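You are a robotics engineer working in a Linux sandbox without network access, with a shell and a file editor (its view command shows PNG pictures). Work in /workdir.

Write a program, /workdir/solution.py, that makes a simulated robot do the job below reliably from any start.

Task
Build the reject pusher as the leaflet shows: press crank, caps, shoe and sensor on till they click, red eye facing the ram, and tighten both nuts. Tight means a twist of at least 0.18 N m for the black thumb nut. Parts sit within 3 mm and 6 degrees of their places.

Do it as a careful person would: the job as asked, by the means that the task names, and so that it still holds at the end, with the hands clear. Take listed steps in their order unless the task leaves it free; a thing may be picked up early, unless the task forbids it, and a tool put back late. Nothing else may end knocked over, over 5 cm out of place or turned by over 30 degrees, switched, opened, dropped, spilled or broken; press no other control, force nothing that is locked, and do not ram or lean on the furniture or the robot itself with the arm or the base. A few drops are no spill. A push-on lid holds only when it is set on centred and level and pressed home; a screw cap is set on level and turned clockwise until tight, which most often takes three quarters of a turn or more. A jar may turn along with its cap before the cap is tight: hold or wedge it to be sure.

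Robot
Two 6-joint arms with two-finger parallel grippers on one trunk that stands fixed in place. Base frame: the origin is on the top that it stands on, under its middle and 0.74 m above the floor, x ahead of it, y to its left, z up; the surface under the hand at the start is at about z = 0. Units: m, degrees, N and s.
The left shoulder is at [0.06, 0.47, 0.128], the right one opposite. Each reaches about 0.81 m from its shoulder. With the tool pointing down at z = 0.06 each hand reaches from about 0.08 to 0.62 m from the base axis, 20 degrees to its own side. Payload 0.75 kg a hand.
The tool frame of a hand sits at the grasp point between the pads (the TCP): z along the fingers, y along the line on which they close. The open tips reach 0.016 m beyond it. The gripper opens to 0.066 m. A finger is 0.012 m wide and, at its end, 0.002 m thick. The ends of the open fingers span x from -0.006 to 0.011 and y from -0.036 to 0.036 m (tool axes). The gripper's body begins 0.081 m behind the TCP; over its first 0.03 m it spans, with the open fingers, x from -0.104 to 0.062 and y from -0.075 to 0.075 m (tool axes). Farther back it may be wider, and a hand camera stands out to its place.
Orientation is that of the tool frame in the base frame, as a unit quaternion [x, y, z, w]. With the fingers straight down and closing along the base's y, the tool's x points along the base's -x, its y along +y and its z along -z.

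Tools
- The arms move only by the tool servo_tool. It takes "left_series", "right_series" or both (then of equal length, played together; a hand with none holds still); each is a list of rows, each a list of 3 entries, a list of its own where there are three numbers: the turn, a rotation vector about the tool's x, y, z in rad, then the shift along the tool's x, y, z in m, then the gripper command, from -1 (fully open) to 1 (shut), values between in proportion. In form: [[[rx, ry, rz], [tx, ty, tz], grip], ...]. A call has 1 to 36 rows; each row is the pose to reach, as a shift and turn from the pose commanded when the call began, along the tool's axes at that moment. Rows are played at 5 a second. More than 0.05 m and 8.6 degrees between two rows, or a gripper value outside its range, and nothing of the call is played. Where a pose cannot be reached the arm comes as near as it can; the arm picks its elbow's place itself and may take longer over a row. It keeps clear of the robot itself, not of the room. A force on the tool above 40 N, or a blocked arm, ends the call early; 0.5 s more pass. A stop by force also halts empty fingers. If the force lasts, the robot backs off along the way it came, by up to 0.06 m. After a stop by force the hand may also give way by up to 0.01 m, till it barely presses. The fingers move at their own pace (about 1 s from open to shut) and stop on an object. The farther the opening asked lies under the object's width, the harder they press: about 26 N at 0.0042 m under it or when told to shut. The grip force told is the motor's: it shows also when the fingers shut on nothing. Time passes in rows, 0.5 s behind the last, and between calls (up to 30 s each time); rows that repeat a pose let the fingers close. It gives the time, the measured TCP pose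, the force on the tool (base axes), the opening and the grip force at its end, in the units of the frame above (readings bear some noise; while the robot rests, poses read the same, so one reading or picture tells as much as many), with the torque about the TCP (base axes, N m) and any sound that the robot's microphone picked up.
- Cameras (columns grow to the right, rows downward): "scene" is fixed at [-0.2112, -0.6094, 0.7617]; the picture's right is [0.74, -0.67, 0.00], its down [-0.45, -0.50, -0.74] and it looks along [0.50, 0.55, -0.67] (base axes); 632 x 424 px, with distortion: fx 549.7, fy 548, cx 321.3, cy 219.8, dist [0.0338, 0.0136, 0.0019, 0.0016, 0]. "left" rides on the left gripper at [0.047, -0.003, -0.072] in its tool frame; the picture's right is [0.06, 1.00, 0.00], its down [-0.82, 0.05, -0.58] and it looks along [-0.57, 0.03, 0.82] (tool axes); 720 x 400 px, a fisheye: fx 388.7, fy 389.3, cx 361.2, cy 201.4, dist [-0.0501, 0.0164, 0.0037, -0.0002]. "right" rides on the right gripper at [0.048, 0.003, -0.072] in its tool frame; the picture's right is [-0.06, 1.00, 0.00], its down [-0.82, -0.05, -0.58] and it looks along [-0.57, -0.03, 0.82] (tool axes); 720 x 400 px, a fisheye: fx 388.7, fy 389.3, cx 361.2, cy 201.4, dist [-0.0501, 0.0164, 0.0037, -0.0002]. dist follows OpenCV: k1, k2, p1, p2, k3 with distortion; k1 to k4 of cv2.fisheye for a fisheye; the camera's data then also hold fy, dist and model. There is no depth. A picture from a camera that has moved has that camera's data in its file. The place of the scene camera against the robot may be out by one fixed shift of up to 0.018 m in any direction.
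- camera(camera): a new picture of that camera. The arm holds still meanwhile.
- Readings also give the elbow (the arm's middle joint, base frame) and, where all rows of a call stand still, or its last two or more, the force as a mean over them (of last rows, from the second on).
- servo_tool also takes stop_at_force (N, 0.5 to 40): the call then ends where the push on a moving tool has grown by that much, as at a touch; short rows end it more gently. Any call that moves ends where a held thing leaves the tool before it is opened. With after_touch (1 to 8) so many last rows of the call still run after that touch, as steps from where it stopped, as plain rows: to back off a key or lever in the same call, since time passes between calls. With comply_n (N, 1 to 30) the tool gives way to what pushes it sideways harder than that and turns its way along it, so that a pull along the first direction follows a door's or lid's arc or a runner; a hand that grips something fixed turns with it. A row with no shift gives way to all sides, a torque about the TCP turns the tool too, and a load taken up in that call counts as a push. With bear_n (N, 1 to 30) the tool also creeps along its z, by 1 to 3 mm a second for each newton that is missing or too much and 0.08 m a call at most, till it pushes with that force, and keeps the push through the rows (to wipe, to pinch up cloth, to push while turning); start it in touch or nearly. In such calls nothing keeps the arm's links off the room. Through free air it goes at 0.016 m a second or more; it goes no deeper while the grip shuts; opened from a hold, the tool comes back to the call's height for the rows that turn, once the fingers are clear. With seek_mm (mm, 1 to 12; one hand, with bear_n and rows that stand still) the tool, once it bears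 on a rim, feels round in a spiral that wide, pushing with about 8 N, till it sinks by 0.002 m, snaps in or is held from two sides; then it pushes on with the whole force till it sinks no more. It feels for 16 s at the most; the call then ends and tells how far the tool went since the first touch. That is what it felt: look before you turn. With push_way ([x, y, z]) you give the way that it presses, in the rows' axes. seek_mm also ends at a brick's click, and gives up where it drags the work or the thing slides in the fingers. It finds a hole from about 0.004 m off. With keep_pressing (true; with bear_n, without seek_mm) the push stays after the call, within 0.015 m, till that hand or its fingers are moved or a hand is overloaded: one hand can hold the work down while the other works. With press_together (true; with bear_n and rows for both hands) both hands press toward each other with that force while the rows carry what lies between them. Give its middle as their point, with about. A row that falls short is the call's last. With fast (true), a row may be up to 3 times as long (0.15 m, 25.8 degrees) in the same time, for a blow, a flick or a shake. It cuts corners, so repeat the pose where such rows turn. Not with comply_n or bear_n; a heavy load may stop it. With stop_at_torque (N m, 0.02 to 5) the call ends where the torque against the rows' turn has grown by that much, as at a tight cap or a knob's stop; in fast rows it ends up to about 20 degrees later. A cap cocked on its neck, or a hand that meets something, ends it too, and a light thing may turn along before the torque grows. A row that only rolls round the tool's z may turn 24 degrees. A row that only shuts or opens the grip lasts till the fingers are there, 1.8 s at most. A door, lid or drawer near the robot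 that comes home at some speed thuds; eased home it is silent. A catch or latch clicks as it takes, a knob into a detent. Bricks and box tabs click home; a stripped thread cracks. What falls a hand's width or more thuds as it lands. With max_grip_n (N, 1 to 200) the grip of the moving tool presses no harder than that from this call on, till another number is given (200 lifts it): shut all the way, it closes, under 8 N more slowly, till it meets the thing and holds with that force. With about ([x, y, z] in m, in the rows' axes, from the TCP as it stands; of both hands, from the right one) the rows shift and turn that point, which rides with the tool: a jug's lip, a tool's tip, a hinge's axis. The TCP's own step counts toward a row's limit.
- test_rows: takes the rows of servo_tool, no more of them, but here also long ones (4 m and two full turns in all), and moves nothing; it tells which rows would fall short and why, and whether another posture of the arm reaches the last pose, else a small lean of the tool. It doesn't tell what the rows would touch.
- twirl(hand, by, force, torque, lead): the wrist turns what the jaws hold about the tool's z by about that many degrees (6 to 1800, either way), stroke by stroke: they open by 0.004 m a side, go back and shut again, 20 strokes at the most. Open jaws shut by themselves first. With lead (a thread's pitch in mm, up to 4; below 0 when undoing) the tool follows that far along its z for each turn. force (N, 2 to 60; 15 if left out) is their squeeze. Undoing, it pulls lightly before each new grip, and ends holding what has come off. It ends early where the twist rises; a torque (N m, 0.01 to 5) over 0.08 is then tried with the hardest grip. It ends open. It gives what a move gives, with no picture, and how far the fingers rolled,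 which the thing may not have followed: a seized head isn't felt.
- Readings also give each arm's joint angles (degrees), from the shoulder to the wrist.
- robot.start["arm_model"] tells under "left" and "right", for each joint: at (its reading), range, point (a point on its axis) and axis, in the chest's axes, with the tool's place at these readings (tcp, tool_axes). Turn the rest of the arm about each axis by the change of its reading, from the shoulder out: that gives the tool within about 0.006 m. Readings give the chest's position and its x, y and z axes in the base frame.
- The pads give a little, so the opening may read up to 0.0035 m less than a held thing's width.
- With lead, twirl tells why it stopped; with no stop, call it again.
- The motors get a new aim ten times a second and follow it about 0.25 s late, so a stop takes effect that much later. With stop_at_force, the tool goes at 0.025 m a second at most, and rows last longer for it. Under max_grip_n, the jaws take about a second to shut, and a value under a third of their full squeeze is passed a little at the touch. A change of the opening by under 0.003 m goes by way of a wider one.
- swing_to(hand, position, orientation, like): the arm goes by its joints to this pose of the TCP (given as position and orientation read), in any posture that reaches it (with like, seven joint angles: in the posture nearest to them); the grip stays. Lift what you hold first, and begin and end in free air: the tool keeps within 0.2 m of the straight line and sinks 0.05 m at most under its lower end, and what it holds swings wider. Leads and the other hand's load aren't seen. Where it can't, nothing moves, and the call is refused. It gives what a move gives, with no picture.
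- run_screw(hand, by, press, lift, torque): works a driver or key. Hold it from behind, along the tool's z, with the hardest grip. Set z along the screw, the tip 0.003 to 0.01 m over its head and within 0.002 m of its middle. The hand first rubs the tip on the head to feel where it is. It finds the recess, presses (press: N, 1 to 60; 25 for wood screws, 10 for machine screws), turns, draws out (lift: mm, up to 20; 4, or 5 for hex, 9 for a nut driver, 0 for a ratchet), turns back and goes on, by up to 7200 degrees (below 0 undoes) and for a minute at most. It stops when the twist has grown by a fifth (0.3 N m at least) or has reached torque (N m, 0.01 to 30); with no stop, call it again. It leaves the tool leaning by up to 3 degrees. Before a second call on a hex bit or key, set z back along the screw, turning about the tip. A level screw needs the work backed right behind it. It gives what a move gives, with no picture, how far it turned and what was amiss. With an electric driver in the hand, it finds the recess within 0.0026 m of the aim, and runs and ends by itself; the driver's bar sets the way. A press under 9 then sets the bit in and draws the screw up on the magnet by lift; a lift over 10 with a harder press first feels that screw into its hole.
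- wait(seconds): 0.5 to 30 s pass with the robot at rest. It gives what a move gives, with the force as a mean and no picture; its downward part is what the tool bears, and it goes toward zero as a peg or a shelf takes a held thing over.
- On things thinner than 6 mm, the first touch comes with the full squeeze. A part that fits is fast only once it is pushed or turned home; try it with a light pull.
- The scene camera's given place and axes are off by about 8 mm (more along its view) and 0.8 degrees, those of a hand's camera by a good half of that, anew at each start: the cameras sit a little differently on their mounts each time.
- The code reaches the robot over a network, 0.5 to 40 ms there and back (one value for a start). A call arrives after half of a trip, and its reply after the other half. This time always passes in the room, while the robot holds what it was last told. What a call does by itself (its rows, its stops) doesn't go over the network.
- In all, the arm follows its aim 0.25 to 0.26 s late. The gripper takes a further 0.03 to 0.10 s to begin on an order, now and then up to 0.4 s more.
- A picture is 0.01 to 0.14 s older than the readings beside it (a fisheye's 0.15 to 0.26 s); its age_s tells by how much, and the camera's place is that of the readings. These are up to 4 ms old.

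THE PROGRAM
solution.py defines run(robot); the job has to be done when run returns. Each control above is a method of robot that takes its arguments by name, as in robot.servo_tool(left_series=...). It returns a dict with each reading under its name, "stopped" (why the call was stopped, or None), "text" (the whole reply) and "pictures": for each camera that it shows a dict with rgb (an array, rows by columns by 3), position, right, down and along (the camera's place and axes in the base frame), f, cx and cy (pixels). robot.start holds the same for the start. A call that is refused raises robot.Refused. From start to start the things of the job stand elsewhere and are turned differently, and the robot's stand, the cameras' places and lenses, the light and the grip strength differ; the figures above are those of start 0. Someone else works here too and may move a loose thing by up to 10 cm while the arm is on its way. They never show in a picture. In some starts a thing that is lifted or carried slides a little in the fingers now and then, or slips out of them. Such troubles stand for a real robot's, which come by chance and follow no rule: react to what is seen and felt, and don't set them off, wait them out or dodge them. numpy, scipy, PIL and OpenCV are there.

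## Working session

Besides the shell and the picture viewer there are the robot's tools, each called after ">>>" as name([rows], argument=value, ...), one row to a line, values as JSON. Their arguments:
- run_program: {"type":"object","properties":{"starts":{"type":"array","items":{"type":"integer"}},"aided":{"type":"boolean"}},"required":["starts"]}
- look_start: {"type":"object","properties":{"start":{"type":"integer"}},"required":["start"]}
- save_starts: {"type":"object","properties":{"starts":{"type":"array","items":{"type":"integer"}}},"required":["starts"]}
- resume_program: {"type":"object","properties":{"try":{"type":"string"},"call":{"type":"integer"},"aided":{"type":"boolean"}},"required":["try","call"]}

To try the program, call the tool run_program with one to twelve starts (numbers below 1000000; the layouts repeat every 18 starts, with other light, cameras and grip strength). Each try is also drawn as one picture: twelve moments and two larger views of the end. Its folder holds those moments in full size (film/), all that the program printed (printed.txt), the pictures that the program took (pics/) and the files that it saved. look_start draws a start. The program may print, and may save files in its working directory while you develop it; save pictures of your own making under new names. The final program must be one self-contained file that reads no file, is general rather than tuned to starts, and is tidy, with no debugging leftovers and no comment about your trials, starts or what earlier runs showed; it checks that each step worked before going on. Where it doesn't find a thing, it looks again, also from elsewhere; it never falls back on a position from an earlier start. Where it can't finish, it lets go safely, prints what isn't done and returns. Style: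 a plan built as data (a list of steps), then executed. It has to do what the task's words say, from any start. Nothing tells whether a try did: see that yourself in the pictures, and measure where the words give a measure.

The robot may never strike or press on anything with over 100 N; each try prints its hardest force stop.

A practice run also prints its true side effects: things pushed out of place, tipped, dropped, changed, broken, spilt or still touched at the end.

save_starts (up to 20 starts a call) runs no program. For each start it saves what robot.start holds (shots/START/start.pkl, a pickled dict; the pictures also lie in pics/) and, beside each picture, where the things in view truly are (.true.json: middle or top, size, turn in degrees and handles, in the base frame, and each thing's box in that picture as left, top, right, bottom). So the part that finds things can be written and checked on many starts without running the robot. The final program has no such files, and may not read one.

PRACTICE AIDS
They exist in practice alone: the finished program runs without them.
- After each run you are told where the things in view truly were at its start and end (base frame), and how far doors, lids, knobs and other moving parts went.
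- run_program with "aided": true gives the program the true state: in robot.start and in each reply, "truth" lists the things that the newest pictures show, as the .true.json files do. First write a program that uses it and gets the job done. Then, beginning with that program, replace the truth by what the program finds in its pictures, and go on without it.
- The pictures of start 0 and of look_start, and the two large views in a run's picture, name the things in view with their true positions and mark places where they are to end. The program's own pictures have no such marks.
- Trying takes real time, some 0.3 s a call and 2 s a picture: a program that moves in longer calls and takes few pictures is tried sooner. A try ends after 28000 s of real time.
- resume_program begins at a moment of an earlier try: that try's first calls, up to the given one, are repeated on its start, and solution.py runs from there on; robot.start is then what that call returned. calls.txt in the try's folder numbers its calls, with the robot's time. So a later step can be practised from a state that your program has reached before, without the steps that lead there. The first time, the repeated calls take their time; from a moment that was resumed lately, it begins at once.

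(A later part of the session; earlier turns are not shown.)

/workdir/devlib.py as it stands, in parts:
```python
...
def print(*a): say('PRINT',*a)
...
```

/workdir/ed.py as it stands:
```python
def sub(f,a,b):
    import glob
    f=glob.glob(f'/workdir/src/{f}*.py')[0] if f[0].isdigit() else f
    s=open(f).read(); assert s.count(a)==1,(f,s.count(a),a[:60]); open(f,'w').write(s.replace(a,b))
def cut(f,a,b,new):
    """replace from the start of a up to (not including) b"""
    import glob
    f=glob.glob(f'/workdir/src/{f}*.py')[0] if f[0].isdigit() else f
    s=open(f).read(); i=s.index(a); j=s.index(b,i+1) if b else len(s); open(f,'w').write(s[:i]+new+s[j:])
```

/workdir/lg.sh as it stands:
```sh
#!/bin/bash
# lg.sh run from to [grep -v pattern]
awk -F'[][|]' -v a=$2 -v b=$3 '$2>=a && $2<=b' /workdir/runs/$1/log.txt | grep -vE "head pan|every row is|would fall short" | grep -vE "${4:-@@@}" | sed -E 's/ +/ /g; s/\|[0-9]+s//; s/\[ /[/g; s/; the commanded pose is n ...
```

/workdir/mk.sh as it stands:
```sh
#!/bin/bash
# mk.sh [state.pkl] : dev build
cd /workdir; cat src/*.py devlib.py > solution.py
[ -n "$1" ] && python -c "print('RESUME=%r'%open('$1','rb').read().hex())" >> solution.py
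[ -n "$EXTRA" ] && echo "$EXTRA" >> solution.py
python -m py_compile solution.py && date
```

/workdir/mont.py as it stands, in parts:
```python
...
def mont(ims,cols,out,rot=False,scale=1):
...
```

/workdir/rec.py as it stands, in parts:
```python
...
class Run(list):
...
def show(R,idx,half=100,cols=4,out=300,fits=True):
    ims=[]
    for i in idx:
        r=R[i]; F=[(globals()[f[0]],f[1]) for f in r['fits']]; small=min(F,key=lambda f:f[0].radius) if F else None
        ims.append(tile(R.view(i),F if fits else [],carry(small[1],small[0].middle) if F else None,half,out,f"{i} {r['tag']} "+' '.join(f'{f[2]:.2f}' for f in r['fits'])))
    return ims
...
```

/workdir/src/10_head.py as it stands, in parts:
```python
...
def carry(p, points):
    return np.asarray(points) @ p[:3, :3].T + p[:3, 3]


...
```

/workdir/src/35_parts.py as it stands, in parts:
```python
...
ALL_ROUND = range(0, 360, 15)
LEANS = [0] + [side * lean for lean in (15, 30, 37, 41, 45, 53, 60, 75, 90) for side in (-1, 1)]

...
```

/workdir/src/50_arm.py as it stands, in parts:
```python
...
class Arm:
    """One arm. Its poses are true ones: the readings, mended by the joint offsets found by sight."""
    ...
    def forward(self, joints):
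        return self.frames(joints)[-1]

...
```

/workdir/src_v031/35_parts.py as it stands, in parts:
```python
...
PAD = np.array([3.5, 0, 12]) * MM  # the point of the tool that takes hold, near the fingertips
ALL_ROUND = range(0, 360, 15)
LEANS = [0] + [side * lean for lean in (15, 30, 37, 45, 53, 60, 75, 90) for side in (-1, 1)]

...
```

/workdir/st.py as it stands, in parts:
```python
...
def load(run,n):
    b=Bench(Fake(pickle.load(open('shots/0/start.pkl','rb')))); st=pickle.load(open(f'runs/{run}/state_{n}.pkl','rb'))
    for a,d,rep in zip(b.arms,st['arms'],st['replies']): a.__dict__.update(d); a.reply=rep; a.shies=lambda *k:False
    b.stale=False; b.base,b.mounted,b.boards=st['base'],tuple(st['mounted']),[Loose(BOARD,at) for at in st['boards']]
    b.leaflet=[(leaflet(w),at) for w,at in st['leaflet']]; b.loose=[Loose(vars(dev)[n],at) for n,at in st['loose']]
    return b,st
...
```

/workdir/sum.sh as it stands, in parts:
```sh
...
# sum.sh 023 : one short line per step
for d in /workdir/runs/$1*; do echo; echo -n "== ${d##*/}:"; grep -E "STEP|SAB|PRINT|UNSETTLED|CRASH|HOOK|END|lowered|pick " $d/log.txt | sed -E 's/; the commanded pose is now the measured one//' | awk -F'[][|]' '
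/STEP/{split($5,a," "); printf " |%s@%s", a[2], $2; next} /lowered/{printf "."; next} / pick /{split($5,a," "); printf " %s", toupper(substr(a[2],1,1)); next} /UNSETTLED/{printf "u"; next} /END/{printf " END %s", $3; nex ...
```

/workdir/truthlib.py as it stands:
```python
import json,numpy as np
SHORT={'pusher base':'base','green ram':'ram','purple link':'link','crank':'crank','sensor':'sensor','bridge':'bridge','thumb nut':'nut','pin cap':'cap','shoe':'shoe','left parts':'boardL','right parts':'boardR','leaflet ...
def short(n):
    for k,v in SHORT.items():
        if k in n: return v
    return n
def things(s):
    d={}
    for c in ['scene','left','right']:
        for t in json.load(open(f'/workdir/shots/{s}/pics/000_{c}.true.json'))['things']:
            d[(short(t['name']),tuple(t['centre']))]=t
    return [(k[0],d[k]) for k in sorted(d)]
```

```bash
cd /workdir && python3 - <<'E'
from ed import *
sub('35','(15, 30, 37, 41, 45, 53, 60, 75, 90)','(15, 30, 37, 45, 53, 60, 75, 90)')
E
python3 sim2.py m '[1669,2811,3039,3645,1041,1816]' | cut -c1-130; timeout 500 python3 sim.py 'range(18)' 2>&1 | grep -c ERR; ./mk.sh
```

```text
ok 1669 L9 bridge at [ 127 -399    5] tilt 0 r97 base[-333 -298] leaf377  R30 L0 3s
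ok 2811 L9 bridge at [ 108 -393    5] tilt 0 r91 base[-345 -283] leaf394  R30 L0 3s
ok 3039 L9 bridge at [ 117 -401    5] tilt 0 r89 base[-342 -294] leaf387  R30 L0 3s
ERR 3645 L12 bridge at [ 104 -395    5] tilt 0 r87 base[-306 -320] leaf202 no hand can get at it 1s
ok 1041 L15 shoe at [ 148 -440   10] tilt 0 r93 base[ 424 -115] leaf227  R30 R0 1s
ok 1816 L15 shoe at [ 153 -441   10] tilt 0 r97 base[ 425 -110] leaf222  R30 R0 3s
total 5 1
0
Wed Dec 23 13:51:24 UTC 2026
```

>>> run_program(starts=[81,83,84,85,86,87,89,91,95,106], aided=false)

```text
start 81: the program ran to its end; ended at 1827 s after 1419 calls; force stops 0; side effects: none; picture: runs/033_start81/film.png
truly, at the start (base frame, m): pusher base with its motor middle [0.236, 0.034, 0.034], turned 34.0 degrees; green ram middle [0.133, 0.302, 0.023], turned 160.0 degrees; purple link middle [0.303, 0.266, 0.019], turned -90.0 degrees; white bridge middle [0.171, -0.338, 0.012], turned 2.0 degrees; pink crank disc middle [0.436, 0.299, 0.014], turned -84.0 degrees; yellow pin cap middle [0.252, -0.348, 0.009], turned 171.0 degrees; yellow pin cap middle [0.298, -0.387, 0.007], turned -128.0 degrees; black thumb nut middle [0.437, -0.305, 0.008], turned -49.0 degrees; black thumb nut middle [0.224, -0.412, 0.008], turned 8.0 degrees; pink pusher shoe middle [0.141, -0.208, 0.014], turned 141.0 degrees; blue sensor middle [0.179, 0.392, 0.024], turned -113.0 degrees; right parts board of the reject pusher middle [0.25, -0.231, 0.004], turned -96.0 degrees; leaflet middle [0.54, -0.044, 0.133], turned -79.0 degrees; left parts board of the reject pusher middle [0.263, 0.314, 0.008], turned -90.0 degrees
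truly, at the end (base frame, m): pusher base with its motor middle [0.236, 0.035, 0.034], turned 34.0 degrees; green ram middle [0.284, 0.067, 0.046], turned 34.0 degrees; purple link middle [0.201, 0.022, 0.052], turned 21.0 degrees; white bridge middle [0.287, 0.07, 0.053], turned -146.0 degrees; pink crank disc middle [0.174, -0.007, 0.05], turned 34.0 degrees; yellow pin cap middle [0.164, 0.008, 0.063], turned 56.0 degrees; yellow pin cap middle [0.239, 0.037, 0.063], turned 61.0 degrees; black thumb nut middle [0.27, 0.095, 0.066], turned -50.0 degrees; black thumb nut middle [0.305, 0.043, 0.066], turned 173.0 degrees; pink pusher shoe middle [0.335, 0.101, 0.058], turned 34.0 degrees; blue sensor middle [0.197, 0.057, 0.034], turned 34.0 degrees; left parts board of the reject pusher middle [0.263, 0.314, 0.008], turned -90.0 degrees; right parts board of the reject pusher middle [0.25, -0.231, 0.004], turned -96.0 degrees; leaflet middle [0.54, -0.044, 0.133], turned -79.0 degrees

start 83: the program ran to its end; ended at 1278 s after 1051 calls; force stops 0; side effects: none; picture: runs/033_start83/film.png
truly, at the start (base frame, m): pusher base with its motor middle [0.268, 0.022, 0.034], turned -83.0 degrees; green ram middle [0.09, 0.217, 0.018], turned -117.0 degrees; purple link middle [0.303, 0.266, 0.019], turned -90.0 degrees; white bridge middle [0.228, -0.321, 0.013], turned 151.0 degrees; pink crank disc middle [0.453, 0.326, 0.014], turned -122.0 degrees; yellow pin cap middle [0.289, -0.419, 0.007], turned 46.0 degrees; yellow pin cap middle [0.139, -0.217, 0.007], turned -173.0 degrees; black thumb nut middle [0.253, -0.227, 0.016], turned -176.0 degrees; black thumb nut middle [0.116, -0.159, 0.008], turned 165.0 degrees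; pink pusher shoe middle [0.053, -0.184, 0.01], turned -13.0 degrees; blue sensor middle [0.211, 0.431, 0.016], turned 84.0 degrees; leaflet middle [0.548, 0.035, 0.133], turned -98.0 degrees; left parts board of the reject pusher middle [0.263, 0.314, 0.008], turned -90.0 degrees; right parts board of the reject pusher middle [0.263, -0.246, 0.004], turned -90.0 degrees
truly, at the end (base frame, m): pusher base with its motor middle [0.266, 0.021, 0.034], turned -84.0 degrees; green ram middle [0.271, -0.036, 0.046], turned -85.0 degrees; purple link middle [0.271, 0.057, 0.052], turned -97.0 degrees; white bridge middle [0.272, -0.04, 0.053], turned 96.0 degrees; pink crank disc middle [0.259, 0.095, 0.05], turned -85.0 degrees; yellow pin cap middle [0.266, 0.018, 0.063], turned 110.0 degrees; black thumb nut middle [0.303, -0.038, 0.066], turned -157.0 degrees; black thumb nut middle [0.241, -0.044, 0.066], turned 115.0 degrees; pink pusher shoe middle [0.277, -0.097, 0.058], turned -85.0 degrees; blue sensor middle [0.305, 0.044, 0.034], turned -84.0 degrees; left parts board of the reject pusher middle [0.263, 0.314, 0.008], turned -90.0 degrees; right parts board of the reject pusher middle [0.263, -0.246, 0.004], turned -90.0 degrees; leaflet middle [0.548, 0.035, 0.133], turned -98.0 degrees

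start 84: the program ran to its end; ended at 1468 s after 1398 calls; force stops 1, the hardest at 40 N; side effects: none; picture: runs/033_start84/film.png
truly, at the start (base frame, m): pusher base with its motor middle [0.224, 0.031, 0.034], turned 28.0 degrees; green ram middle [0.326, 0.489, 0.018], turned 5.0 degrees; purple link middle [0.303, 0.266, 0.019], turned -90.0 degrees; white bridge middle [0.17, -0.375, 0.005], turned -88.0 degrees; pink crank disc middle [0.172, 0.311, 0.021], turned 83.0 degrees; yellow pin cap middle [0.174, -0.119, 0.007], turned 68.0 degrees; yellow pin cap middle [0.192, -0.316, 0.015], turned -55.0 degrees; black thumb nut middle [0.242, -0.236, 0.016], turned -63.0 degrees; black thumb nut middle [0.134, -0.285, 0.008], turned 79.0 degrees; pink pusher shoe middle [0.345, -0.181, 0.018], turned 172.0 degrees; blue sensor middle [0.393, 0.367, 0.016], turned 88.0 degrees; leaflet middle [0.547, 0.104, 0.133], turned -105.0 degrees; right parts board of the reject pusher middle [0.263, -0.246, 0.004], turned -90.0 degrees; left parts board of the reject pusher middle [0.263, 0.314, 0.008], turned -90.0 degrees
truly, at the end (base frame, m): pusher base with its motor middle [0.224, 0.032, 0.034], turned 28.0 degrees; green ram middle [0.275, 0.059, 0.046], turned 29.0 degrees; purple link middle [0.188, 0.022, 0.052], turned 16.0 degrees; white bridge middle [0.278, 0.061, 0.053], turned -151.0 degrees; pink crank disc middle [0.158, -0.004, 0.05], turned 28.0 degrees; yellow pin cap middle [0.149, 0.012, 0.063], turned 27.0 degrees; yellow pin cap middle [0.227, 0.033, 0.063], turned -4.0 degrees; black thumb nut middle [0.263, 0.088, 0.066], turned -98.0 degrees; black thumb nut middle [0.293, 0.034, 0.066], turned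 -43.0 degrees; pink pusher shoe middle [0.328, 0.089, 0.058], turned 28.0 degrees; blue sensor middle [0.187, 0.058, 0.034], turned 29.0 degrees; left parts board of the reject pusher middle [0.263, 0.314, 0.008], turned -90.0 degrees; right parts board of the reject pusher middle [0.263, -0.245, 0.004], turned -90.0 degrees; leaflet middle [0.547, 0.104, 0.133], turned -105.0 degrees

start 85: the program ran to its end; ended at 1280 s after 1089 calls; force stops 0; side effects: none; picture: runs/033_start85/film.png
truly, at the start (base frame, m): pusher base with its motor middle [0.277, 0.017, 0.034], turned -90.0 degrees; green ram middle [0.132, 0.28, 0.024], turned -35.0 degrees; purple link middle [0.287, 0.278, 0.019], turned -88.0 degrees; white bridge middle [0.075, -0.191, 0.005], turned -141.0 degrees; pink crank disc middle [0.521, 0.377, 0.014], turned -135.0 degrees; yellow pin cap middle [0.304, -0.387, 0.007], turned -140.0 degrees; yellow pin cap middle [0.423, -0.257, 0.007], turned -6.0 degrees; black thumb nut middle [0.245, -0.403, 0.008], turned 11.0 degrees; black thumb nut middle [0.163, -0.283, 0.008], turned -90.0 degrees; pink pusher shoe middle [0.105, -0.073, 0.01], turned -124.0 degrees; blue sensor middle [0.084, 0.058, 0.016], turned -109.0 degrees; leaflet middle [0.514, 0.018, 0.133], turned -100.0 degrees; right parts board of the reject pusher middle [0.263, -0.246, 0.004], turned -90.0 degrees; left parts board of the reject pusher middle [0.245, 0.325, 0.008], turned -88.0 degrees
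truly, at the end (base frame, m): pusher base with its motor middle [0.277, 0.017, 0.034], turned -91.0 degrees; green ram middle [0.277, -0.041, 0.046], turned -90.0 degrees; purple link middle [0.287, 0.053, 0.052], turned -104.0 degrees; white bridge middle [0.277, -0.045, 0.053], turned 90.0 degrees; pink crank disc middle [0.278, 0.092, 0.05], turned -91.0 degrees; yellow pin cap middle [0.277, 0.014, 0.063], turned -80.0 degrees; yellow pin cap middle [0.296, 0.092, 0.063], turned -125.0 degrees; black thumb nut middle [0.246, -0.045, 0.066], turned 36.0 degrees; black thumb nut middle [0.308, -0.045, 0.066], turned -24.0 degrees; pink pusher shoe middle [0.277, -0.102, 0.058], turned -91.0 degrees; blue sensor middle [0.318, 0.037, 0.034], turned -91.0 degrees; left parts board of the reject pusher middle [0.245, 0.325, 0.008], turned -88.0 degrees; right parts board of the reject pusher middle [0.263, -0.246, 0.004], turned -90.0 degrees; leaflet middle [0.514, 0.018, 0.133], turned -100.0 degrees

start 86: the program ran to its end; ended at 1275 s after 1190 calls; force stops 0; side effects: none; picture: runs/033_start86/film.png
truly, at the start (base frame, m): pusher base with its motor middle [0.285, -0.019, 0.034], turned -78.0 degrees; green ram middle [0.051, 0.264, 0.018], turned -83.0 degrees; purple link middle [0.303, 0.216, 0.019], turned -90.0 degrees; white bridge middle [0.18, -0.232, 0.013], turned 59.0 degrees; pink crank disc middle [0.137, 0.186, 0.014], turned -110.0 degrees; yellow pin cap middle [0.435, -0.33, 0.007], turned 29.0 degrees; yellow pin cap middle [0.194, -0.313, 0.015], turned -27.0 degrees; black thumb nut middle [0.076, -0.146, 0.008], turned -170.0 degrees; black thumb nut middle [0.323, -0.327, 0.016], turned 166.0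 degrees; pink pusher shoe middle [0.268, -0.47, 0.01], turned -125.0 degrees; blue sensor middle [0.29, 0.381, 0.016], turned -106.0 degrees; left parts board of the reject pusher middle [0.263, 0.264, 0.008], turned -90.0 degrees; leaflet middle [0.529, 0.033, 0.133], turned -77.0 degrees; right parts board of the reject pusher middle [0.263, -0.296, 0.004], turned -90.0 degrees
truly, at the end (base frame, m): pusher base with its motor middle [0.284, -0.02, 0.034], turned -79.0 degrees; green ram middle [0.296, -0.075, 0.046], turned -79.0 degrees; purple link middle [0.286, 0.018, 0.052], turned -91.0 degrees; white bridge middle [0.297, -0.081, 0.053], turned -78.0 degrees; pink crank disc middle [0.27, 0.054, 0.05], turned -78.0 degrees; yellow pin cap middle [0.285, -0.022, 0.063], turned 85.0 degrees; yellow pin cap middle [0.287, 0.058, 0.063], turned -144.0 degrees; black thumb nut middle [0.266, -0.086, 0.066], turned 121.0 degrees; black thumb nut middle [0.327, -0.074, 0.066], turned -149.0 degrees; pink pusher shoe middle [0.308, -0.135, 0.058], turned -79.0 degrees; blue sensor middle [0.321, 0.008, 0.034], turned -79.0 degrees; right parts board of the reject pusher middle [0.263, -0.296, 0.004], turned -90.0 degrees; left parts board of the reject pusher middle [0.263, 0.263, 0.008], turned -90.0 degrees; leaflet middle [0.529, 0.033, 0.133], turned -77.0 degrees

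start 87: the program ran to its end; ended at 1287 s after 1090 calls; force stops 0; side effects: none; picture: runs/033_start87/film.png
truly, at the start (base frame, m): pusher base with its motor middle [0.263, -0.016, 0.034], turned -90.0 degrees; green ram middle [0.164, 0.14, 0.016], turned -2.0 degrees; purple link middle [0.304, 0.225, 0.019], turned -90.0 degrees; white bridge middle [0.31, -0.213, 0.013], turned 71.0 degrees; pink crank disc middle [0.024, 0.192, 0.014], turned -140.0 degrees; yellow pin cap middle [0.404, -0.366, 0.007], turned -131.0 degrees; yellow pin cap middle [0.166, -0.235, 0.01], turned -86.0 degrees; black thumb nut middle [0.302, -0.467, 0.008], turned 98.0 degrees; black thumb nut middle [0.058, -0.263, 0.008], turned 46.0 degrees; pink pusher shoe middle [0.231, -0.443, 0.01], turned 122.0 degrees; blue sensor middle [0.07, 0.264, 0.016], turned 3.0 degrees; leaflet middle [0.524, -0.086, 0.133], turned -98.0 degrees; left parts board of the reject pusher middle [0.263, 0.272, 0.008], turned -90.0 degrees; right parts board of the reject pusher middle [0.257, -0.305, 0.004], turned -93.0 degrees
truly, at the end (base frame, m): pusher base with its motor middle [0.263, -0.016, 0.034], turned -90.0 degrees; green ram middle [0.263, -0.075, 0.046], turned -90.0 degrees; purple link middle [0.272, 0.02, 0.052], turned -103.0 degrees; white bridge middle [0.263, -0.078, 0.053], turned 90.0 degrees; pink crank disc middle [0.263, 0.059, 0.05], turned -90.0 degrees; yellow pin cap middle [0.263, -0.02, 0.063], turned -65.0 degrees; yellow pin cap middle [0.281, 0.058, 0.063], turned -158.0 degrees; black thumb nut middle [0.232, -0.078, 0.066], turned 125.0 degrees; black thumb nut middle [0.294, -0.079, 0.066], turned 35.0 degrees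; pink pusher shoe middle [0.263, -0.136, 0.058], turned -90.0 degrees; blue sensor middle [0.304, 0.003, 0.034], turned -90.0 degrees; right parts board of the reject pusher middle [0.257, -0.306, 0.004], turned -93.0 degrees; left parts board of the reject pusher middle [0.263, 0.272, 0.008], turned -90.0 degrees; leaflet middle [0.524, -0.086, 0.133], turned -98.0 degrees

start 89: the program ran to its end; ended at 1284 s after 1345 calls; force stops 0; side effects: none; picture: runs/033_start89/film.png
truly, at the start (base frame, m): pusher base with its motor middle [0.272, 0.042, 0.034], turned -90.0 degrees; green ram middle [0.026, 0.301, 0.018], turned 53.0 degrees; purple link middle [0.303, 0.266, 0.019], turned -90.0 degrees; white bridge middle [0.381, -0.178, 0.005], turned -179.0 degrees; pink crank disc middle [0.253, 0.489, 0.014], turned -177.0 degrees; yellow pin cap middle [0.38, -0.058, 0.007], turned 162.0 degrees; yellow pin cap middle [0.288, -0.245, 0.015], turned 149.0 degrees; black thumb nut middle [0.095, -0.32, 0.008], turned 46.0 degrees; black thumb nut middle [0.248, -0.405, 0.008], turned -168.0 degrees; pink pusher shoe middle [0.114, -0.052, 0.01], turned 171.0 degrees; blue sensor middle [0.186, 0.115, 0.016], turned -6.0 degrees; leaflet middle [0.539, 0.093, 0.133], turned -90.0 degrees; left parts board of the reject pusher middle [0.263, 0.314, 0.008], turned -90.0 degrees; right parts board of the reject pusher middle [0.263, -0.246, 0.004], turned -90.0 degrees
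truly, at the end (base frame, m): pusher base with its motor middle [0.272, 0.041, 0.034], turned -91.0 degrees; green ram middle [0.271, -0.016, 0.046], turned -91.0 degrees; purple link middle [0.282, 0.077, 0.052], turned -104.0 degrees; white bridge middle [0.271, -0.021, 0.053], turned 89.0 degrees; pink crank disc middle [0.273, 0.116, 0.05], turned -90.0 degrees; yellow pin cap middle [0.291, 0.116, 0.063], turned 132.0 degrees; yellow pin cap middle [0.272, 0.039, 0.063], turned -165.0 degrees; black thumb nut middle [0.302, -0.022, 0.066], turned 57.0 degrees; black thumb nut middle [0.24, -0.021, 0.066], turned -129.0 degrees; pink pusher shoe middle [0.27, -0.077, 0.058], turned -91.0 degrees; blue sensor middle [0.313, 0.06, 0.034], turned -91.0 degrees; left parts board of the reject pusher middle [0.263, 0.314, 0.008], turned -90.0 degrees; right parts board of the reject pusher middle [0.263, -0.246, 0.004], turned -90.0 degrees; leaflet middle [0.539, 0.093, 0.133], turned -90.0 degrees

start 91: the program ran to its end; ended at 1369 s after 1157 calls; force stops 0; side effects: none; picture: runs/033_start91/film.png
truly, at the start (base frame, m): pusher base with its motor middle [0.226, -0.003, 0.034], turned -87.0 degrees; green ram middle [0.118, 0.27, 0.023], turned 128.0 degrees; purple link middle [0.277, 0.243, 0.019], turned -98.0 degrees; white bridge middle [0.352, 0.023, 0.005], turned 143.0 degrees; pink crank disc middle [0.364, 0.269, 0.014], turned -120.0 degrees; yellow pin cap middle [0.175, -0.19, 0.015], turned 40.0 degrees; yellow pin cap middle [0.267, -0.414, 0.007], turned 20.0 degrees; black thumb nut middle [0.317, -0.414, 0.012], turned 5.0 degrees; black thumb nut middle [0.371, -0.215, 0.008], turned 84.0 degrees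; pink pusher shoe middle [0.188, -0.367, 0.018], turned 134.0 degrees; blue sensor middle [0.229, 0.341, 0.024], turned -61.0 degrees; left parts board of the reject pusher middle [0.243, 0.296, 0.008], turned -98.0 degrees; leaflet middle [0.539, -0.084, 0.133], turned -97.0 degrees; right parts board of the reject pusher middle [0.252, -0.289, 0.004], turned -94.0 degrees
truly, at the end (base frame, m): pusher base with its motor middle [0.226, -0.003, 0.034], turned -87.0 degrees; green ram middle [0.23, -0.06, 0.046], turned -86.0 degrees; purple link middle [0.233, 0.034, 0.052], turned -100.0 degrees; white bridge middle [0.23, -0.065, 0.053], turned 94.0 degrees; pink crank disc middle [0.222, 0.072, 0.05], turned -87.0 degrees; yellow pin cap middle [0.24, 0.073, 0.063], turned -80.0 degrees; yellow pin cap middle [0.227, -0.005, 0.063], turned 31.0 degrees; black thumb nut middle [0.199, -0.067, 0.066], turned -49.0 degrees; black thumb nut middle [0.261, -0.063, 0.066], turned 118.0 degrees; pink pusher shoe middle [0.234, -0.121, 0.058], turned -87.0 degrees; blue sensor middle [0.266, 0.019, 0.034], turned -87.0 degrees; right parts board of the reject pusher middle [0.252, -0.289, 0.004], turned -94.0 degrees; left parts board of the reject pusher middle [0.243, 0.296, 0.008], turned -98.0 degrees; leaflet middle [0.539, -0.084, 0.133], turned -97.0 degrees

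start 95: the program ran to its end; ended at 1651 s after 1198 calls; force stops 0; side effects: none; picture: runs/033_start95/film.png
truly, at the start (base frame, m): pusher base with its motor middle [0.281, 0.029, 0.034], turned -82.0 degrees; green ram middle [0.313, 0.431, 0.025], turned 64.0 degrees; purple link middle [0.309, 0.269, 0.019], turned -93.0 degrees; white bridge middle [0.126, -0.112, 0.005], turned 26.0 degrees; pink crank disc middle [0.071, 0.308, 0.014], turned -77.0 degrees; yellow pin cap middle [0.401, -0.145, 0.009], turned 161.0 degrees; yellow pin cap middle [0.362, -0.329, 0.007], turned -167.0 degrees; black thumb nut middle [0.468, -0.236, 0.008], turned -42.0 degrees; black thumb nut middle [0.053, -0.206, 0.008], turned -74.0 degrees; pink pusher shoe middle [0.215, -0.208, 0.018], turned -166.0 degrees; blue sensor middle [0.143, 0.145, 0.016], turned 1.0 degrees; left parts board of the reject pusher middle [0.272, 0.32, 0.008], turned -93.0 degrees; leaflet middle [0.522, 0.044, 0.133], turned -90.0 degrees; right parts board of the reject pusher middle [0.263, -0.246, 0.004], turned -90.0 degrees
truly, at the end (base frame, m): pusher base with its motor middle [0.28, 0.028, 0.034], turned -83.0 degrees; green ram middle [0.288, -0.029, 0.046], turned -83.0 degrees; purple link middle [0.285, 0.064, 0.052], turned -95.0 degrees; white bridge middle [0.289, -0.033, 0.053], turned -83.0 degrees; pink crank disc middle [0.271, 0.102, 0.05], turned -85.0 degrees; yellow pin cap middle [0.289, 0.104, 0.063], turned 26.0 degrees; yellow pin cap middle [0.281, 0.025, 0.063], turned -105.0 degrees; black thumb nut middle [0.319, -0.03, 0.066], turned -144.0 degrees; black thumb nut middle [0.258, -0.038, 0.066], turned -107.0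 degrees; pink pusher shoe middle [0.296, -0.09, 0.058], turned -82.0 degrees; blue sensor middle [0.319, 0.053, 0.034], turned -82.0 degrees; left parts board of the reject pusher middle [0.272, 0.32, 0.008], turned -93.0 degrees; right parts board of the reject pusher middle [0.263, -0.246, 0.004], turned -90.0 degrees; leaflet middle [0.522, 0.044, 0.133], turned -90.0 degrees

start 106: the program ran to its end; ended at 1911 s after 1589 calls; force stops 0; side effects: none; picture: runs/033_start106/film.png
truly, at the start (base frame, m): pusher base with its motor middle [0.149, -0.014, 0.034], turned 79.0 degrees; green ram middle [0.034, 0.199, 0.018], turned 18.0 degrees; purple link middle [0.303, 0.216, 0.019], turned -90.0 degrees; white bridge middle [0.173, -0.227, 0.011], turned 180.0 degrees; pink crank disc middle [0.111, 0.333, 0.014], turned 95.0 degrees; yellow pin cap middle [0.368, -0.272, 0.007], turned 152.0 degrees; yellow pin cap middle [0.376, -0.161, 0.007], turned -66.0 degrees; black thumb nut middle [0.372, 0.021, 0.008], turned -118.0 degrees; black thumb nut middle [0.244, -0.459, 0.008], turned 82.0 degrees; pink pusher shoe middle [0.356, -0.365, 0.016], turned -78.0 degrees; blue sensor middle [0.219, 0.439, 0.016], turned 154.0 degrees; leaflet middle [0.507, -0.07, 0.133], turned -90.0 degrees; left parts board of the reject pusher middle [0.263, 0.264, 0.008], turned -90.0 degrees; right parts board of the reject pusher middle [0.263, -0.296, 0.004], turned -90.0 degrees
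truly, at the end (base frame, m): pusher base with its motor middle [0.148, -0.012, 0.034], turned 79.0 degrees; green ram middle [0.159, 0.045, 0.046], turned 79.0 degrees; purple link middle [0.133, -0.046, 0.052], turned 66.0 degrees; white bridge middle [0.16, 0.049, 0.053], turned -101.0 degrees; pink crank disc middle [0.134, -0.086, 0.05], turned 78.0 degrees; yellow pin cap middle [0.149, -0.009, 0.063], turned 68.0 degrees; yellow pin cap middle [0.117, -0.082, 0.063], turned -141.0 degrees; black thumb nut middle [0.129, 0.054, 0.066], turned -163.0 degrees; black thumb nut middle [0.19, 0.043, 0.066], turned -157.0 degrees; pink pusher shoe middle [0.17, 0.105, 0.058], turned 80.0 degrees; blue sensor middle [0.104, -0.024, 0.034], turned 79.0 degrees; right parts board of the reject pusher middle [0.263, -0.296, 0.004], turned -90.0 degrees; left parts board of the reject pusher middle [0.263, 0.264, 0.008], turned -90.0 degrees; leaflet middle [0.507, -0.07, 0.133], turned -90.0 degrees
```

```bash
cd /workdir; grep -H "PRINT\|CRASH\|HOOK\|UNSETTLED\|leant\|thud\|pop\|crack" runs/033*/log.txt | sed -E 's/runs\/033_start//; s/\/log.txt//; s/ +/ /g' | cut -c1-170; grep "SEAT crank cap" runs/033_start83/log.txt; python3 - <<'E'
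import cv2
im=cv2.imread('/workdir/runs/033_start83/film.png'); cv2.imwrite('/workdir/v/a.png',im[400:])
E
```

```text
106:[558|429s|p59] PRINT crank: stopped in row 8 (right hand): the held thing left the tool; the commanded pose is now the measured one
106:[639|615s|p94] PRINT crank: it is not where it was seen
81:[227|308s|p45] PRINT sensor: it did not click
81:[1254|1456s|p170] PRINT ram cap: it is not where it was seen
84:[463|465s|p69] PRINT bridge: stopped in row 3 (right hand): the force on the tool passed its limit at 40 N (the readings are from after the stop); the commanded pose i
84:[537|519s|p76] PRINT bridge: it cannot be made out in the hand
84:[581|593s|p84] UNSETTLED [-0. -0. -0.2 0.9 -0.3 0.2]
95:[124|248s|p46] PRINT crank: it is not where it was seen
95:[1087|1411s|p190] PRINT shoe: stopped in row 6 (right hand): the held thing left the tool; the commanded pose is now the measured one
[822|1130s|p137]   SEAT crank cap score 0.74 n187 [-0.5  1.   0.   0.  -0.1 -0.1] clicked True
```

View /workdir/v/a.png

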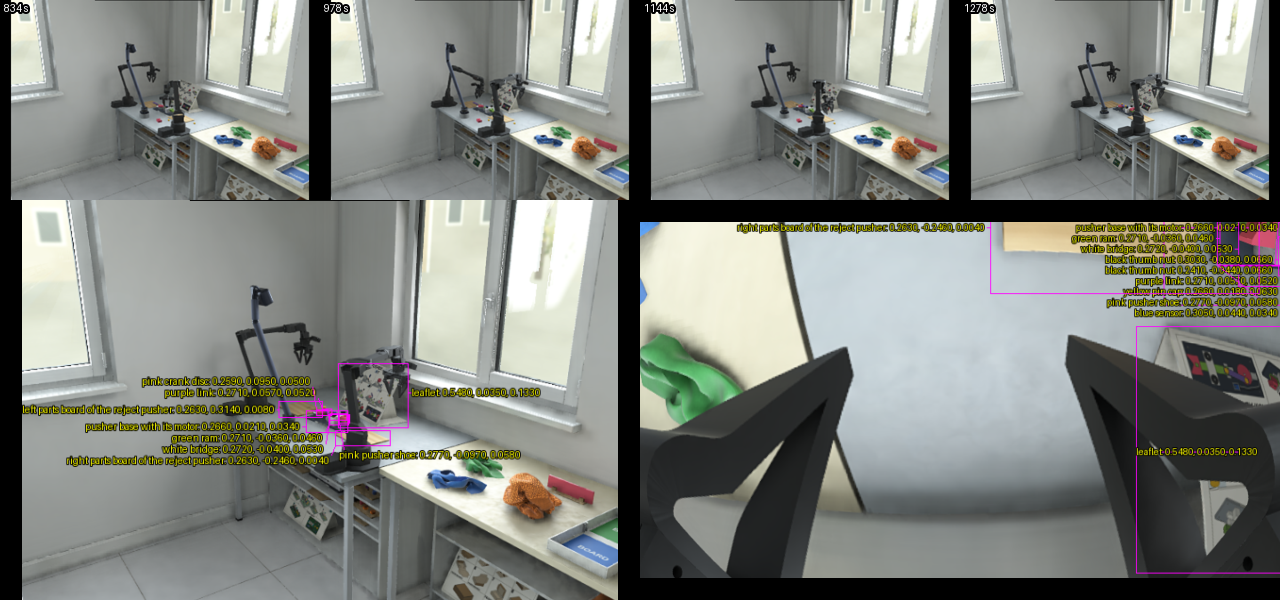

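```bash
cd /workdir && ./lg.sh 033_start84 330 600 | cut -c1-150 | head -40; echo; ./lg.sh 033_start81 180 290 refit | cut -c1-150; cat > /tmp/pp.py <<'E'
import sys; sys.path.insert(0,'/workdir')
from rec import *
A=Run('033_start83'); R=Run('033_start84')
mont(show(A,[len(A)-1],200,4,350,False)+show(R,[66,68,69,70,73,75,76],150,4,350),4,'/workdir/v/a.png')
E
python3 /tmp/pp.py
```

```text
[349|p55] pick left w24 open44 lean0 cost0.0 q [3.6 -5.4 139.8 0. 45.6 -0.9] -> seat [-65.4 27.4 85.5 0.4 67.3 -93.5]
[351|p56] refit RAM 0.70 n296 [0. 0. -0.1 -1.1 0.1 0. ]
[354|p57] refit RAM 0.60 n304 [0. 0. 0. 0.3 0.2 -0. ]
[360|p58] refit RAM 0.55 n246 [-0.2 0.1 0.1 -0. 0.1 0.3]
[360|p58] held [0.2 -0.1 -0.1 -0.5 0.1 -0.9] gap 0.0232 26.6
[362|p59] refit RAM 0.70 n245 [0.1 0.2 -0.1 -0. -0.1 0.1]
[362|p59] refit BASE 0.93 n94 [-0. 0.1 0. -1.3 -0.3 -0.5]
[365|p60] refit RAM 0.68 n245 [0.1 0.1 -0. -0.1 0. 0.1]
[365|p60] refit BASE 0.91 n66 [-0.1 0.1 -0. -0. -0.2 0.1]
[369|p60] lower from [0.6 0.4 25. ]
[377|p60] lowered; left [-0.2 -0.6 3.4] F [1.1, -3.9, 13.0]
[383|p61] refit BASE 0.77 n406 [0.3 -0. 0. 0.8 0.7 0.5]
[385|p62] refit BASE 0.76 n397 [-0.1 -0.1 0.1 -0.1 -0.3 -0.4]
[401|p64] refit BASE 0.74 n654 [-0.1 0.3 -0.1 -0.2 -0.5 -0.6]
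[401|p64] refit BASE 0.67 n863 [-0.1 0.1 -0.1 -0.4 0.1 0.8]
[401|p64] SEAT ram score 0.71 n679 [-0.5 -0.4 0.1 0. -0.2 0.7] clicked False
[401|p64] STEP bridge cpu 59 rss 220 14:02:59
[415|p67] identify BRIDGE 0.90 marks 0.97 tilt 0 yaw -88 [171.9 -373.8 5.7] foot 0.7 3
[454|p67] shied 36 left 3
[454|p67] pick right w30 open50 lean30 cost0.8 q [24.2 -0. 142.2 12. 66.4 14.7] -> seat [57.7 36.7 71.6 30.3 59.6 106.9]
[457|p68] refit BRIDGE 0.92 n198 [0. 0. 0.2 0.5 -0.2 -0. ]
[461|p69] refit BRIDGE 0.91 n211 [-0. -0. -0.2 0.1 0.5 0.1]
[463|p69] ~ stopped in row 3 (right hand): the force on the tool passed its limit at 40 N (the readings are from after the stop); the commanded pose i
[463|p69] PRINT bridge: stopped in row 3 (right hand): the force on the tool passed its limit at 40 N (the readings are from after the stop)
[463|p69] free_hands
[483|p72] identify BRIDGE 0.98 marks 0.97 tilt 0 yaw 92 [171.7 -374.4 5.7] foot 0.7 3
[520|p72] shied 33 left 4
[520|p72] pick right w30 open38 lean30 cost0.8 q [24.7 -1.6 143.2 12.1 66.9 -164.8] -> seat [58.2 37.1 70.1 29.9 60.2 -71.9]
[523|p73] refit BRIDGE 0.90 n237 [0. 0. -0. 0.2 -0.6 -0.1]
[527|p74] refit BRIDGE 0.89 n240 [0. 0. -0.1 -0.2 0. 0. ]
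[534|p75] refit BRIDGE 0.82 n225 [0. -0. 0. 0.1 -0.5 0. ]
[534|p75] held [0. -0.1 -0. 0.5 -0.1 -1.4] gap 0.0289 25.8
[537|p76] refit BRIDGE 0.11 n232 [4.2 -0.3 1.5 1.4 2. 3.9]
[537|p76] PRINT bridge: it cannot be made out in the hand
[537|p76] free_hands
[545|p76] lower from [0.1 0.6 12. ]
[549|p76] lowered; left [0.8 -0.1 7.7] F [1.0, -2.1, 10.2]
[558|p79] identify BRIDGE 1.14 marks 0.97 tilt 0 yaw -53 [410.1 -424.8 5.9] foot 0.9 3
[558|p79] pick right w30 open50 lean15 cost0.0 q [1.8 5.8 128.5 15.5 34.4 132.4] -> seat [62.5 41.8 58.4 13. 71.6 121.3]
[560|p80] refit BRIDGE 0.94 n187 [-0. -0. 0. 0.2 0.4 0. ]

[183|p42] lowered; left [0.7 -1. 9.1] F [0.3, -2.3, 6.6]
[189|p43] lower from [0.1 0. 13.7]
[193|p43] lowered; left [0.7 -0.7 8.6] F [1.2, 0.5, 8.2]
[201|p44] lower from [-0. -0.4 13.1]
[205|p44] lowered; left [1.3 -1.6 8.2] F [2.9, -0.1, 4.8]
[215|p45] lower from [-0.4 -0.1 13.5]
[222|p45] lowered; left [0.7 -1.4 1.7] F [2.5, -2.3, 5.0]
[223|p45] push 12 z 49.4 [1.6, -8.2, 16.0]
[224|p45] push 18 z 49.2 [1.9, -4.2, 20.9]
[225|p45] push 18 z 49.2 [-0.1, -3.2, 22.1]
[226|p45] push 24 z 49.2 [1.2, -5.6, 29.8]
[227|p45] push 3 z 49.3 [-1.1, 0.6, 10.0]
[227|p45] PRINT sensor: it did not click
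[227|p45] free_hands
[236|p45] lower from [-0.1 0.2 9.6]
[239|p45] lowered; left [0.4 0.2 5.4] F [12.3, -1.3, 14.7]
[249|p48] identify SENSOR 1.01 marks 0.95 tilt 0 yaw -93 [464. 449.6 18. ] foot 2.0 3
[249|p48] pick left w14 open34 lean0 cost0.0 q [-3.4 18.1 103.8 0. 58. 89.4] -> seat [-70.5 21.9 94.3 0.3 63.7 -104.4]
[258|p51] held [-0.1 -0.1 -0.1 -0.1 0.1 -1. ] gap 0.0128 33.2
[264|p53] lower from [-0.1 -0.4 13.3]
[268|p53] ~ heard: snap
[268|p53] lowered; left [0.3 -0.1 1.6] F [1.3, 5.5, 6.0]
[275|p55] SEAT sensor score 0.76 n236 [0.7 0.6 -0.4 0.1 0.3 0.3] clicked True
[275|p55] STEP crank cpu 53 rss 220 14:02:25
[281|p58] identify CRANK 0.97 marks 0.87 tilt 0 yaw -84 [441.9 300.8 15.2] foot 1.2 3
[281|p58] pick left w60 open66 lean0 cost0.0 q [-24.4 22. 101.2 0. 56.8 74.6] -> seat [-75.5 32. 76.9 0.4 71.1 -94.6]
[290|p61] held [-0.2 0. 1. 0.1 -0. -0.5] gap 0.0568 32.9
```

View /workdir/v/a.png

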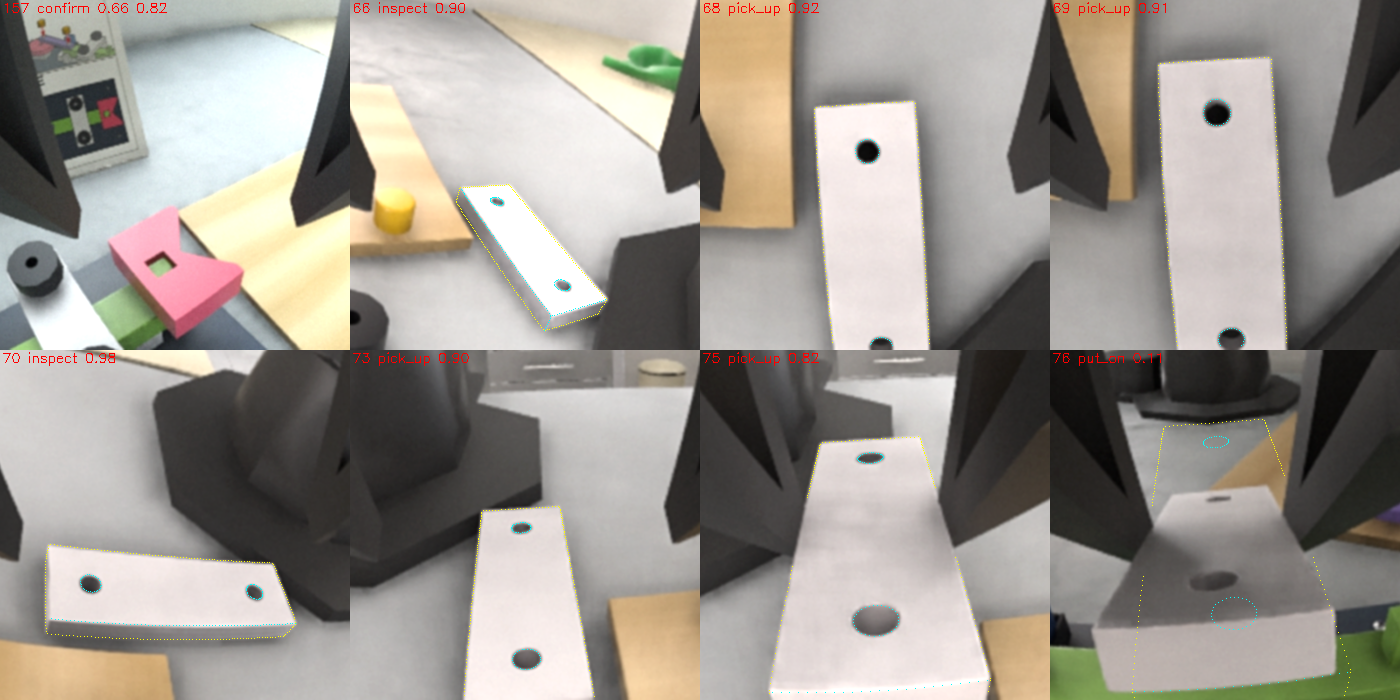

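```bash
cd /workdir && cat > mm.py <<'E'
from rec import *
M=pickle.load(open(f'runs/{sys.argv[1]}/mot.pkl','rb'))
st=pickle.load(open(sorted(glob.glob(f'runs/{sys.argv[1]}/state_*.pkl'),key=lambda f:int(f.split('_')[-1][:-4]))[1],'rb'))
np.set_printoptions(precision=1,suppress=True,linewidth=200)
for m in M:
    if m['call'] in eval(sys.argv[2]):
        a=Arm.__new__(Arm); a.__dict__.update(st['arms'][m['side']=='right'])
        T=a.forward(m['q']+a.offsets); C=a.forward(m['cmds'][-1]+a.offsets); A=m['aim'] and a.forward(m['aim'][0]+a.offsets)
        print(re.sub(' +',' ',' '.join(map(str,(m['call'],m['who'][-4:-2],'pad',carry(T,PAD)*1000,'cmd',carry(C,PAD)*1000,'aim',A is not None and carry(A,PAD)*1000,m['F'],m['T'],len(m['cmds']))))))
E
python3 mm.py 033_start84 '[*range(455,466),*range(526,538)]'; ./lg.sh 033_start81 70 183 | cut -c1-140; cat > /tmp/pp.py <<'E'
import sys; sys.path.insert(0,'/workdir')
from rec import *
A=Run('033_start83'); R=Run('033_start81')
k=[i for i,r in enumerate(A) if r['tag']=='confirm']
mont(show(A,k[-4:-1],200,4,350,False)+show(R,[38,40,41,43,45],90,4,350),4,'/workdir/v/a.png')
E
python3 /tmp/pp.py
```

```text
456 ['pick_up', 'go'] pad [ 196.6 -373.1 47.7] cmd [ 195.9 -372.5 47.9] aim [ 195.7 -373.1 48.5] [0.2, 0.6, 3.9] [-0.11, -0.01, 0.07] 32
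458 ['fetch', 'pick_up'] pad [ 196.4 -373.2 47.6] cmd [ 195.9 -372.5 47.9] aim False [-0.4, 0.2, 3.5] [-0.01, 0.11, 0.0] 2
459 ['settle', 'glide'] pad [ 188. -373.6 32. ] cmd [ 185.5 -372.7 31.6] aim [ 186. -373.8 32.1] [2.6, -0.4, 6.7] [-0.22, 0.28, 0.09] 5
460 ['settle', 'glide'] pad [ 187.4 -373.6 31.4] cmd [ 187.7 -372.8 35.5] aim [ 186. -373.8 32.1] [10.8, 4.0, -3.9] [0.01, 0.22, 0.0] 3
462 ['settle', 'glide'] pad [ 178. -372.4 14.4] cmd [ 172.2 -373.6 9. ] aim [ 173.5 -374.3 9.4] [13.9, -0.5, 35.9] [0.68, 0.45, -0.12] 6
464 ['free_hands', 'glide'] pad [ 195.1 -370.8 41.8] cmd [ 198.9 -370.1 47. ] aim [ 192.2 -372.5 40.6] [-1.4, 0.1, -8.8] [0.09, -0.33, -0.07] 6
526 ['settle', 'glide'] pad [ 184. -373.4 27.5] cmd [ 183.8 -374.4 31.8] aim [ 184.5 -373.8 28.3] [8.9, 4.9, -5.7] [0.13, -0.33, -0.07] 3
528 ['settle', 'glide'] pad [ 172.6 -374.1 9.5] cmd [ 171.7 -374.2 8.4] aim [ 173.5 -374.4 9.4] [1.9, -1.1, 5.8] [-0.15, 0.27, 0.1] 5
529 ['settle', 'glide'] pad [ 173.7 -373.3 8.9] cmd [ 178.6 -371.7 11.1] aim [ 173.5 -374.4 9.4] [-6.9, -1.2, -0.6] [-0.06, -0.01, 0.08] 3
530 ['settle', 'glide'] pad [ 176.1 -373.2 10.4] cmd [ 179.6 -372.2 12.5] aim [ 173.5 -374.4 9.4] [-5.2, -3.2, -2.0] [0.12, -0.2, -0.06] 3
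531 ['settle', 'glide'] pad [ 172.9 -374.7 8.4] cmd [ 173. -374.5 9.7] aim [ 173.5 -374.4 9.4] [4.6, 3.5, 0.3] [-0.05, 0.09, 0.0] 3
532 ['fetch', 'pick_up'] pad [ 172.7 -374.8 8.3] cmd [ 173. -374.5 9.7] aim False [5.0, 3.9, 2.8] [-0.14, 0.14, 0.04] 2
533 ['pick_up', 'glide'] pad [ 174.8 -373.1 32.5] cmd [ 179.1 -372.3 38. ] aim [ 172.7 -374.8 32.3] [0.4, -0.7, -9.7] [0.18, -0.32, -0.07] 5
536 ['put_on', 'go'] pad [282.1 57.8 97.9] cmd [283.1 63.5 105.5] aim [282.1 59.7 97.9] [-6.5, -14.3, 0.0] [-0.35, 0.09, 0.19] 22
[70|p31] cal [1.2 -0.3 -0. -2.6 -1.1 1. ] [0.2 0. -0.2 -0.7 -2.1 -3.3] [33.8 243.6 33.2]
[70|p31] stock SENSOR[184 394 22] CRANK[443 300 13] RAM[141 300 24] BRIDGE[179 -340 11] NUT[232 -415 6] NUT[444 -305 9] LINK[310 265 19] CAP
[70|p31] STEP sensor cpu 42 rss 220 13:58:22
[83|p34] identify SENSOR 0.92 marks 0.94 tilt 0 yaw -113 [183.9 391.3 24.7] foot 8.7 3
[135|p34] shied 49 left 4
[135|p34] pick left w20 open40 lean30 cost0.2 q [-28.5 -2.1 138.6 -2.8 73.4 -3.8] -> seat [-75.5 8.8 121.4 24.9 23.1 140. ]
[138|p35] refit SENSOR 0.60 n152 [0. 0. -0.8 0.2 0.2 -0. ]
[141|p36] refit SENSOR 0.64 n132 [0. 0. 0.9 -0.2 -0.5 -0. ]
[147|p37] refit SENSOR 0.87 n102 [-6.1 -0.1 0.1 -0.2 -3. 0. ]
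[147|p37] held [0.1 6.1 -0. -0.6 0.3 0.4] gap 0.0188 32.7
[151|p38] refit SENSOR 0.92 n102 [-0. 0. 0.1 -0.1 0. 0.1]
[151|p38] refit BASE 0.58 n584 [-0.4 -0.2 0.1 0.2 -0.5 0.9]
[154|p39] refit SENSOR 0.88 n103 [-0. 0. 0. 0.2 -0.3 -0.2]
[154|p39] refit BASE 0.65 n466 [0.2 0. -0.1 -0.1 0.6 -0.3]
[158|p40] refit SENSOR 0.82 n103 [0. 0. -0. 0. 0. -0.1]
[158|p40] refit BASE 0.63 n470 [-0. 0. 0. 0.2 -0. 0.1]
[159|p40] lower from [-0.4 0.2 13.3]
[162|p40] lowered; left [0.4 -0.9 8.9] F [0.4, 1.3, 6.6]
[168|p41] refit SENSOR 0.76 n103 [-0. 0. -0. 0. -0. -0.1]
[168|p41] refit BASE 0.62 n474 [-0. 0.1 -0.2 -0.3 -0.1 0. ]
[170|p41] lower from [0.3 0.3 13.4]
[173|p41] lowered; left [0.1 -0.5 9.2] F [1.5, -0.8, 5.3]
[178|p42] refit SENSOR 0.74 n103 [-0. 0. 0. 0. -0. -0.1]
[178|p42] refit BASE 0.63 n476 [0.1 -0.1 0. 0.3 0.2 -0.3]
[179|p42] lower from [-0. 0.1 13.8]
[183|p42] lowered; left [0.7 -1. 9.1] F [0.3, -2.3, 6.6]
```

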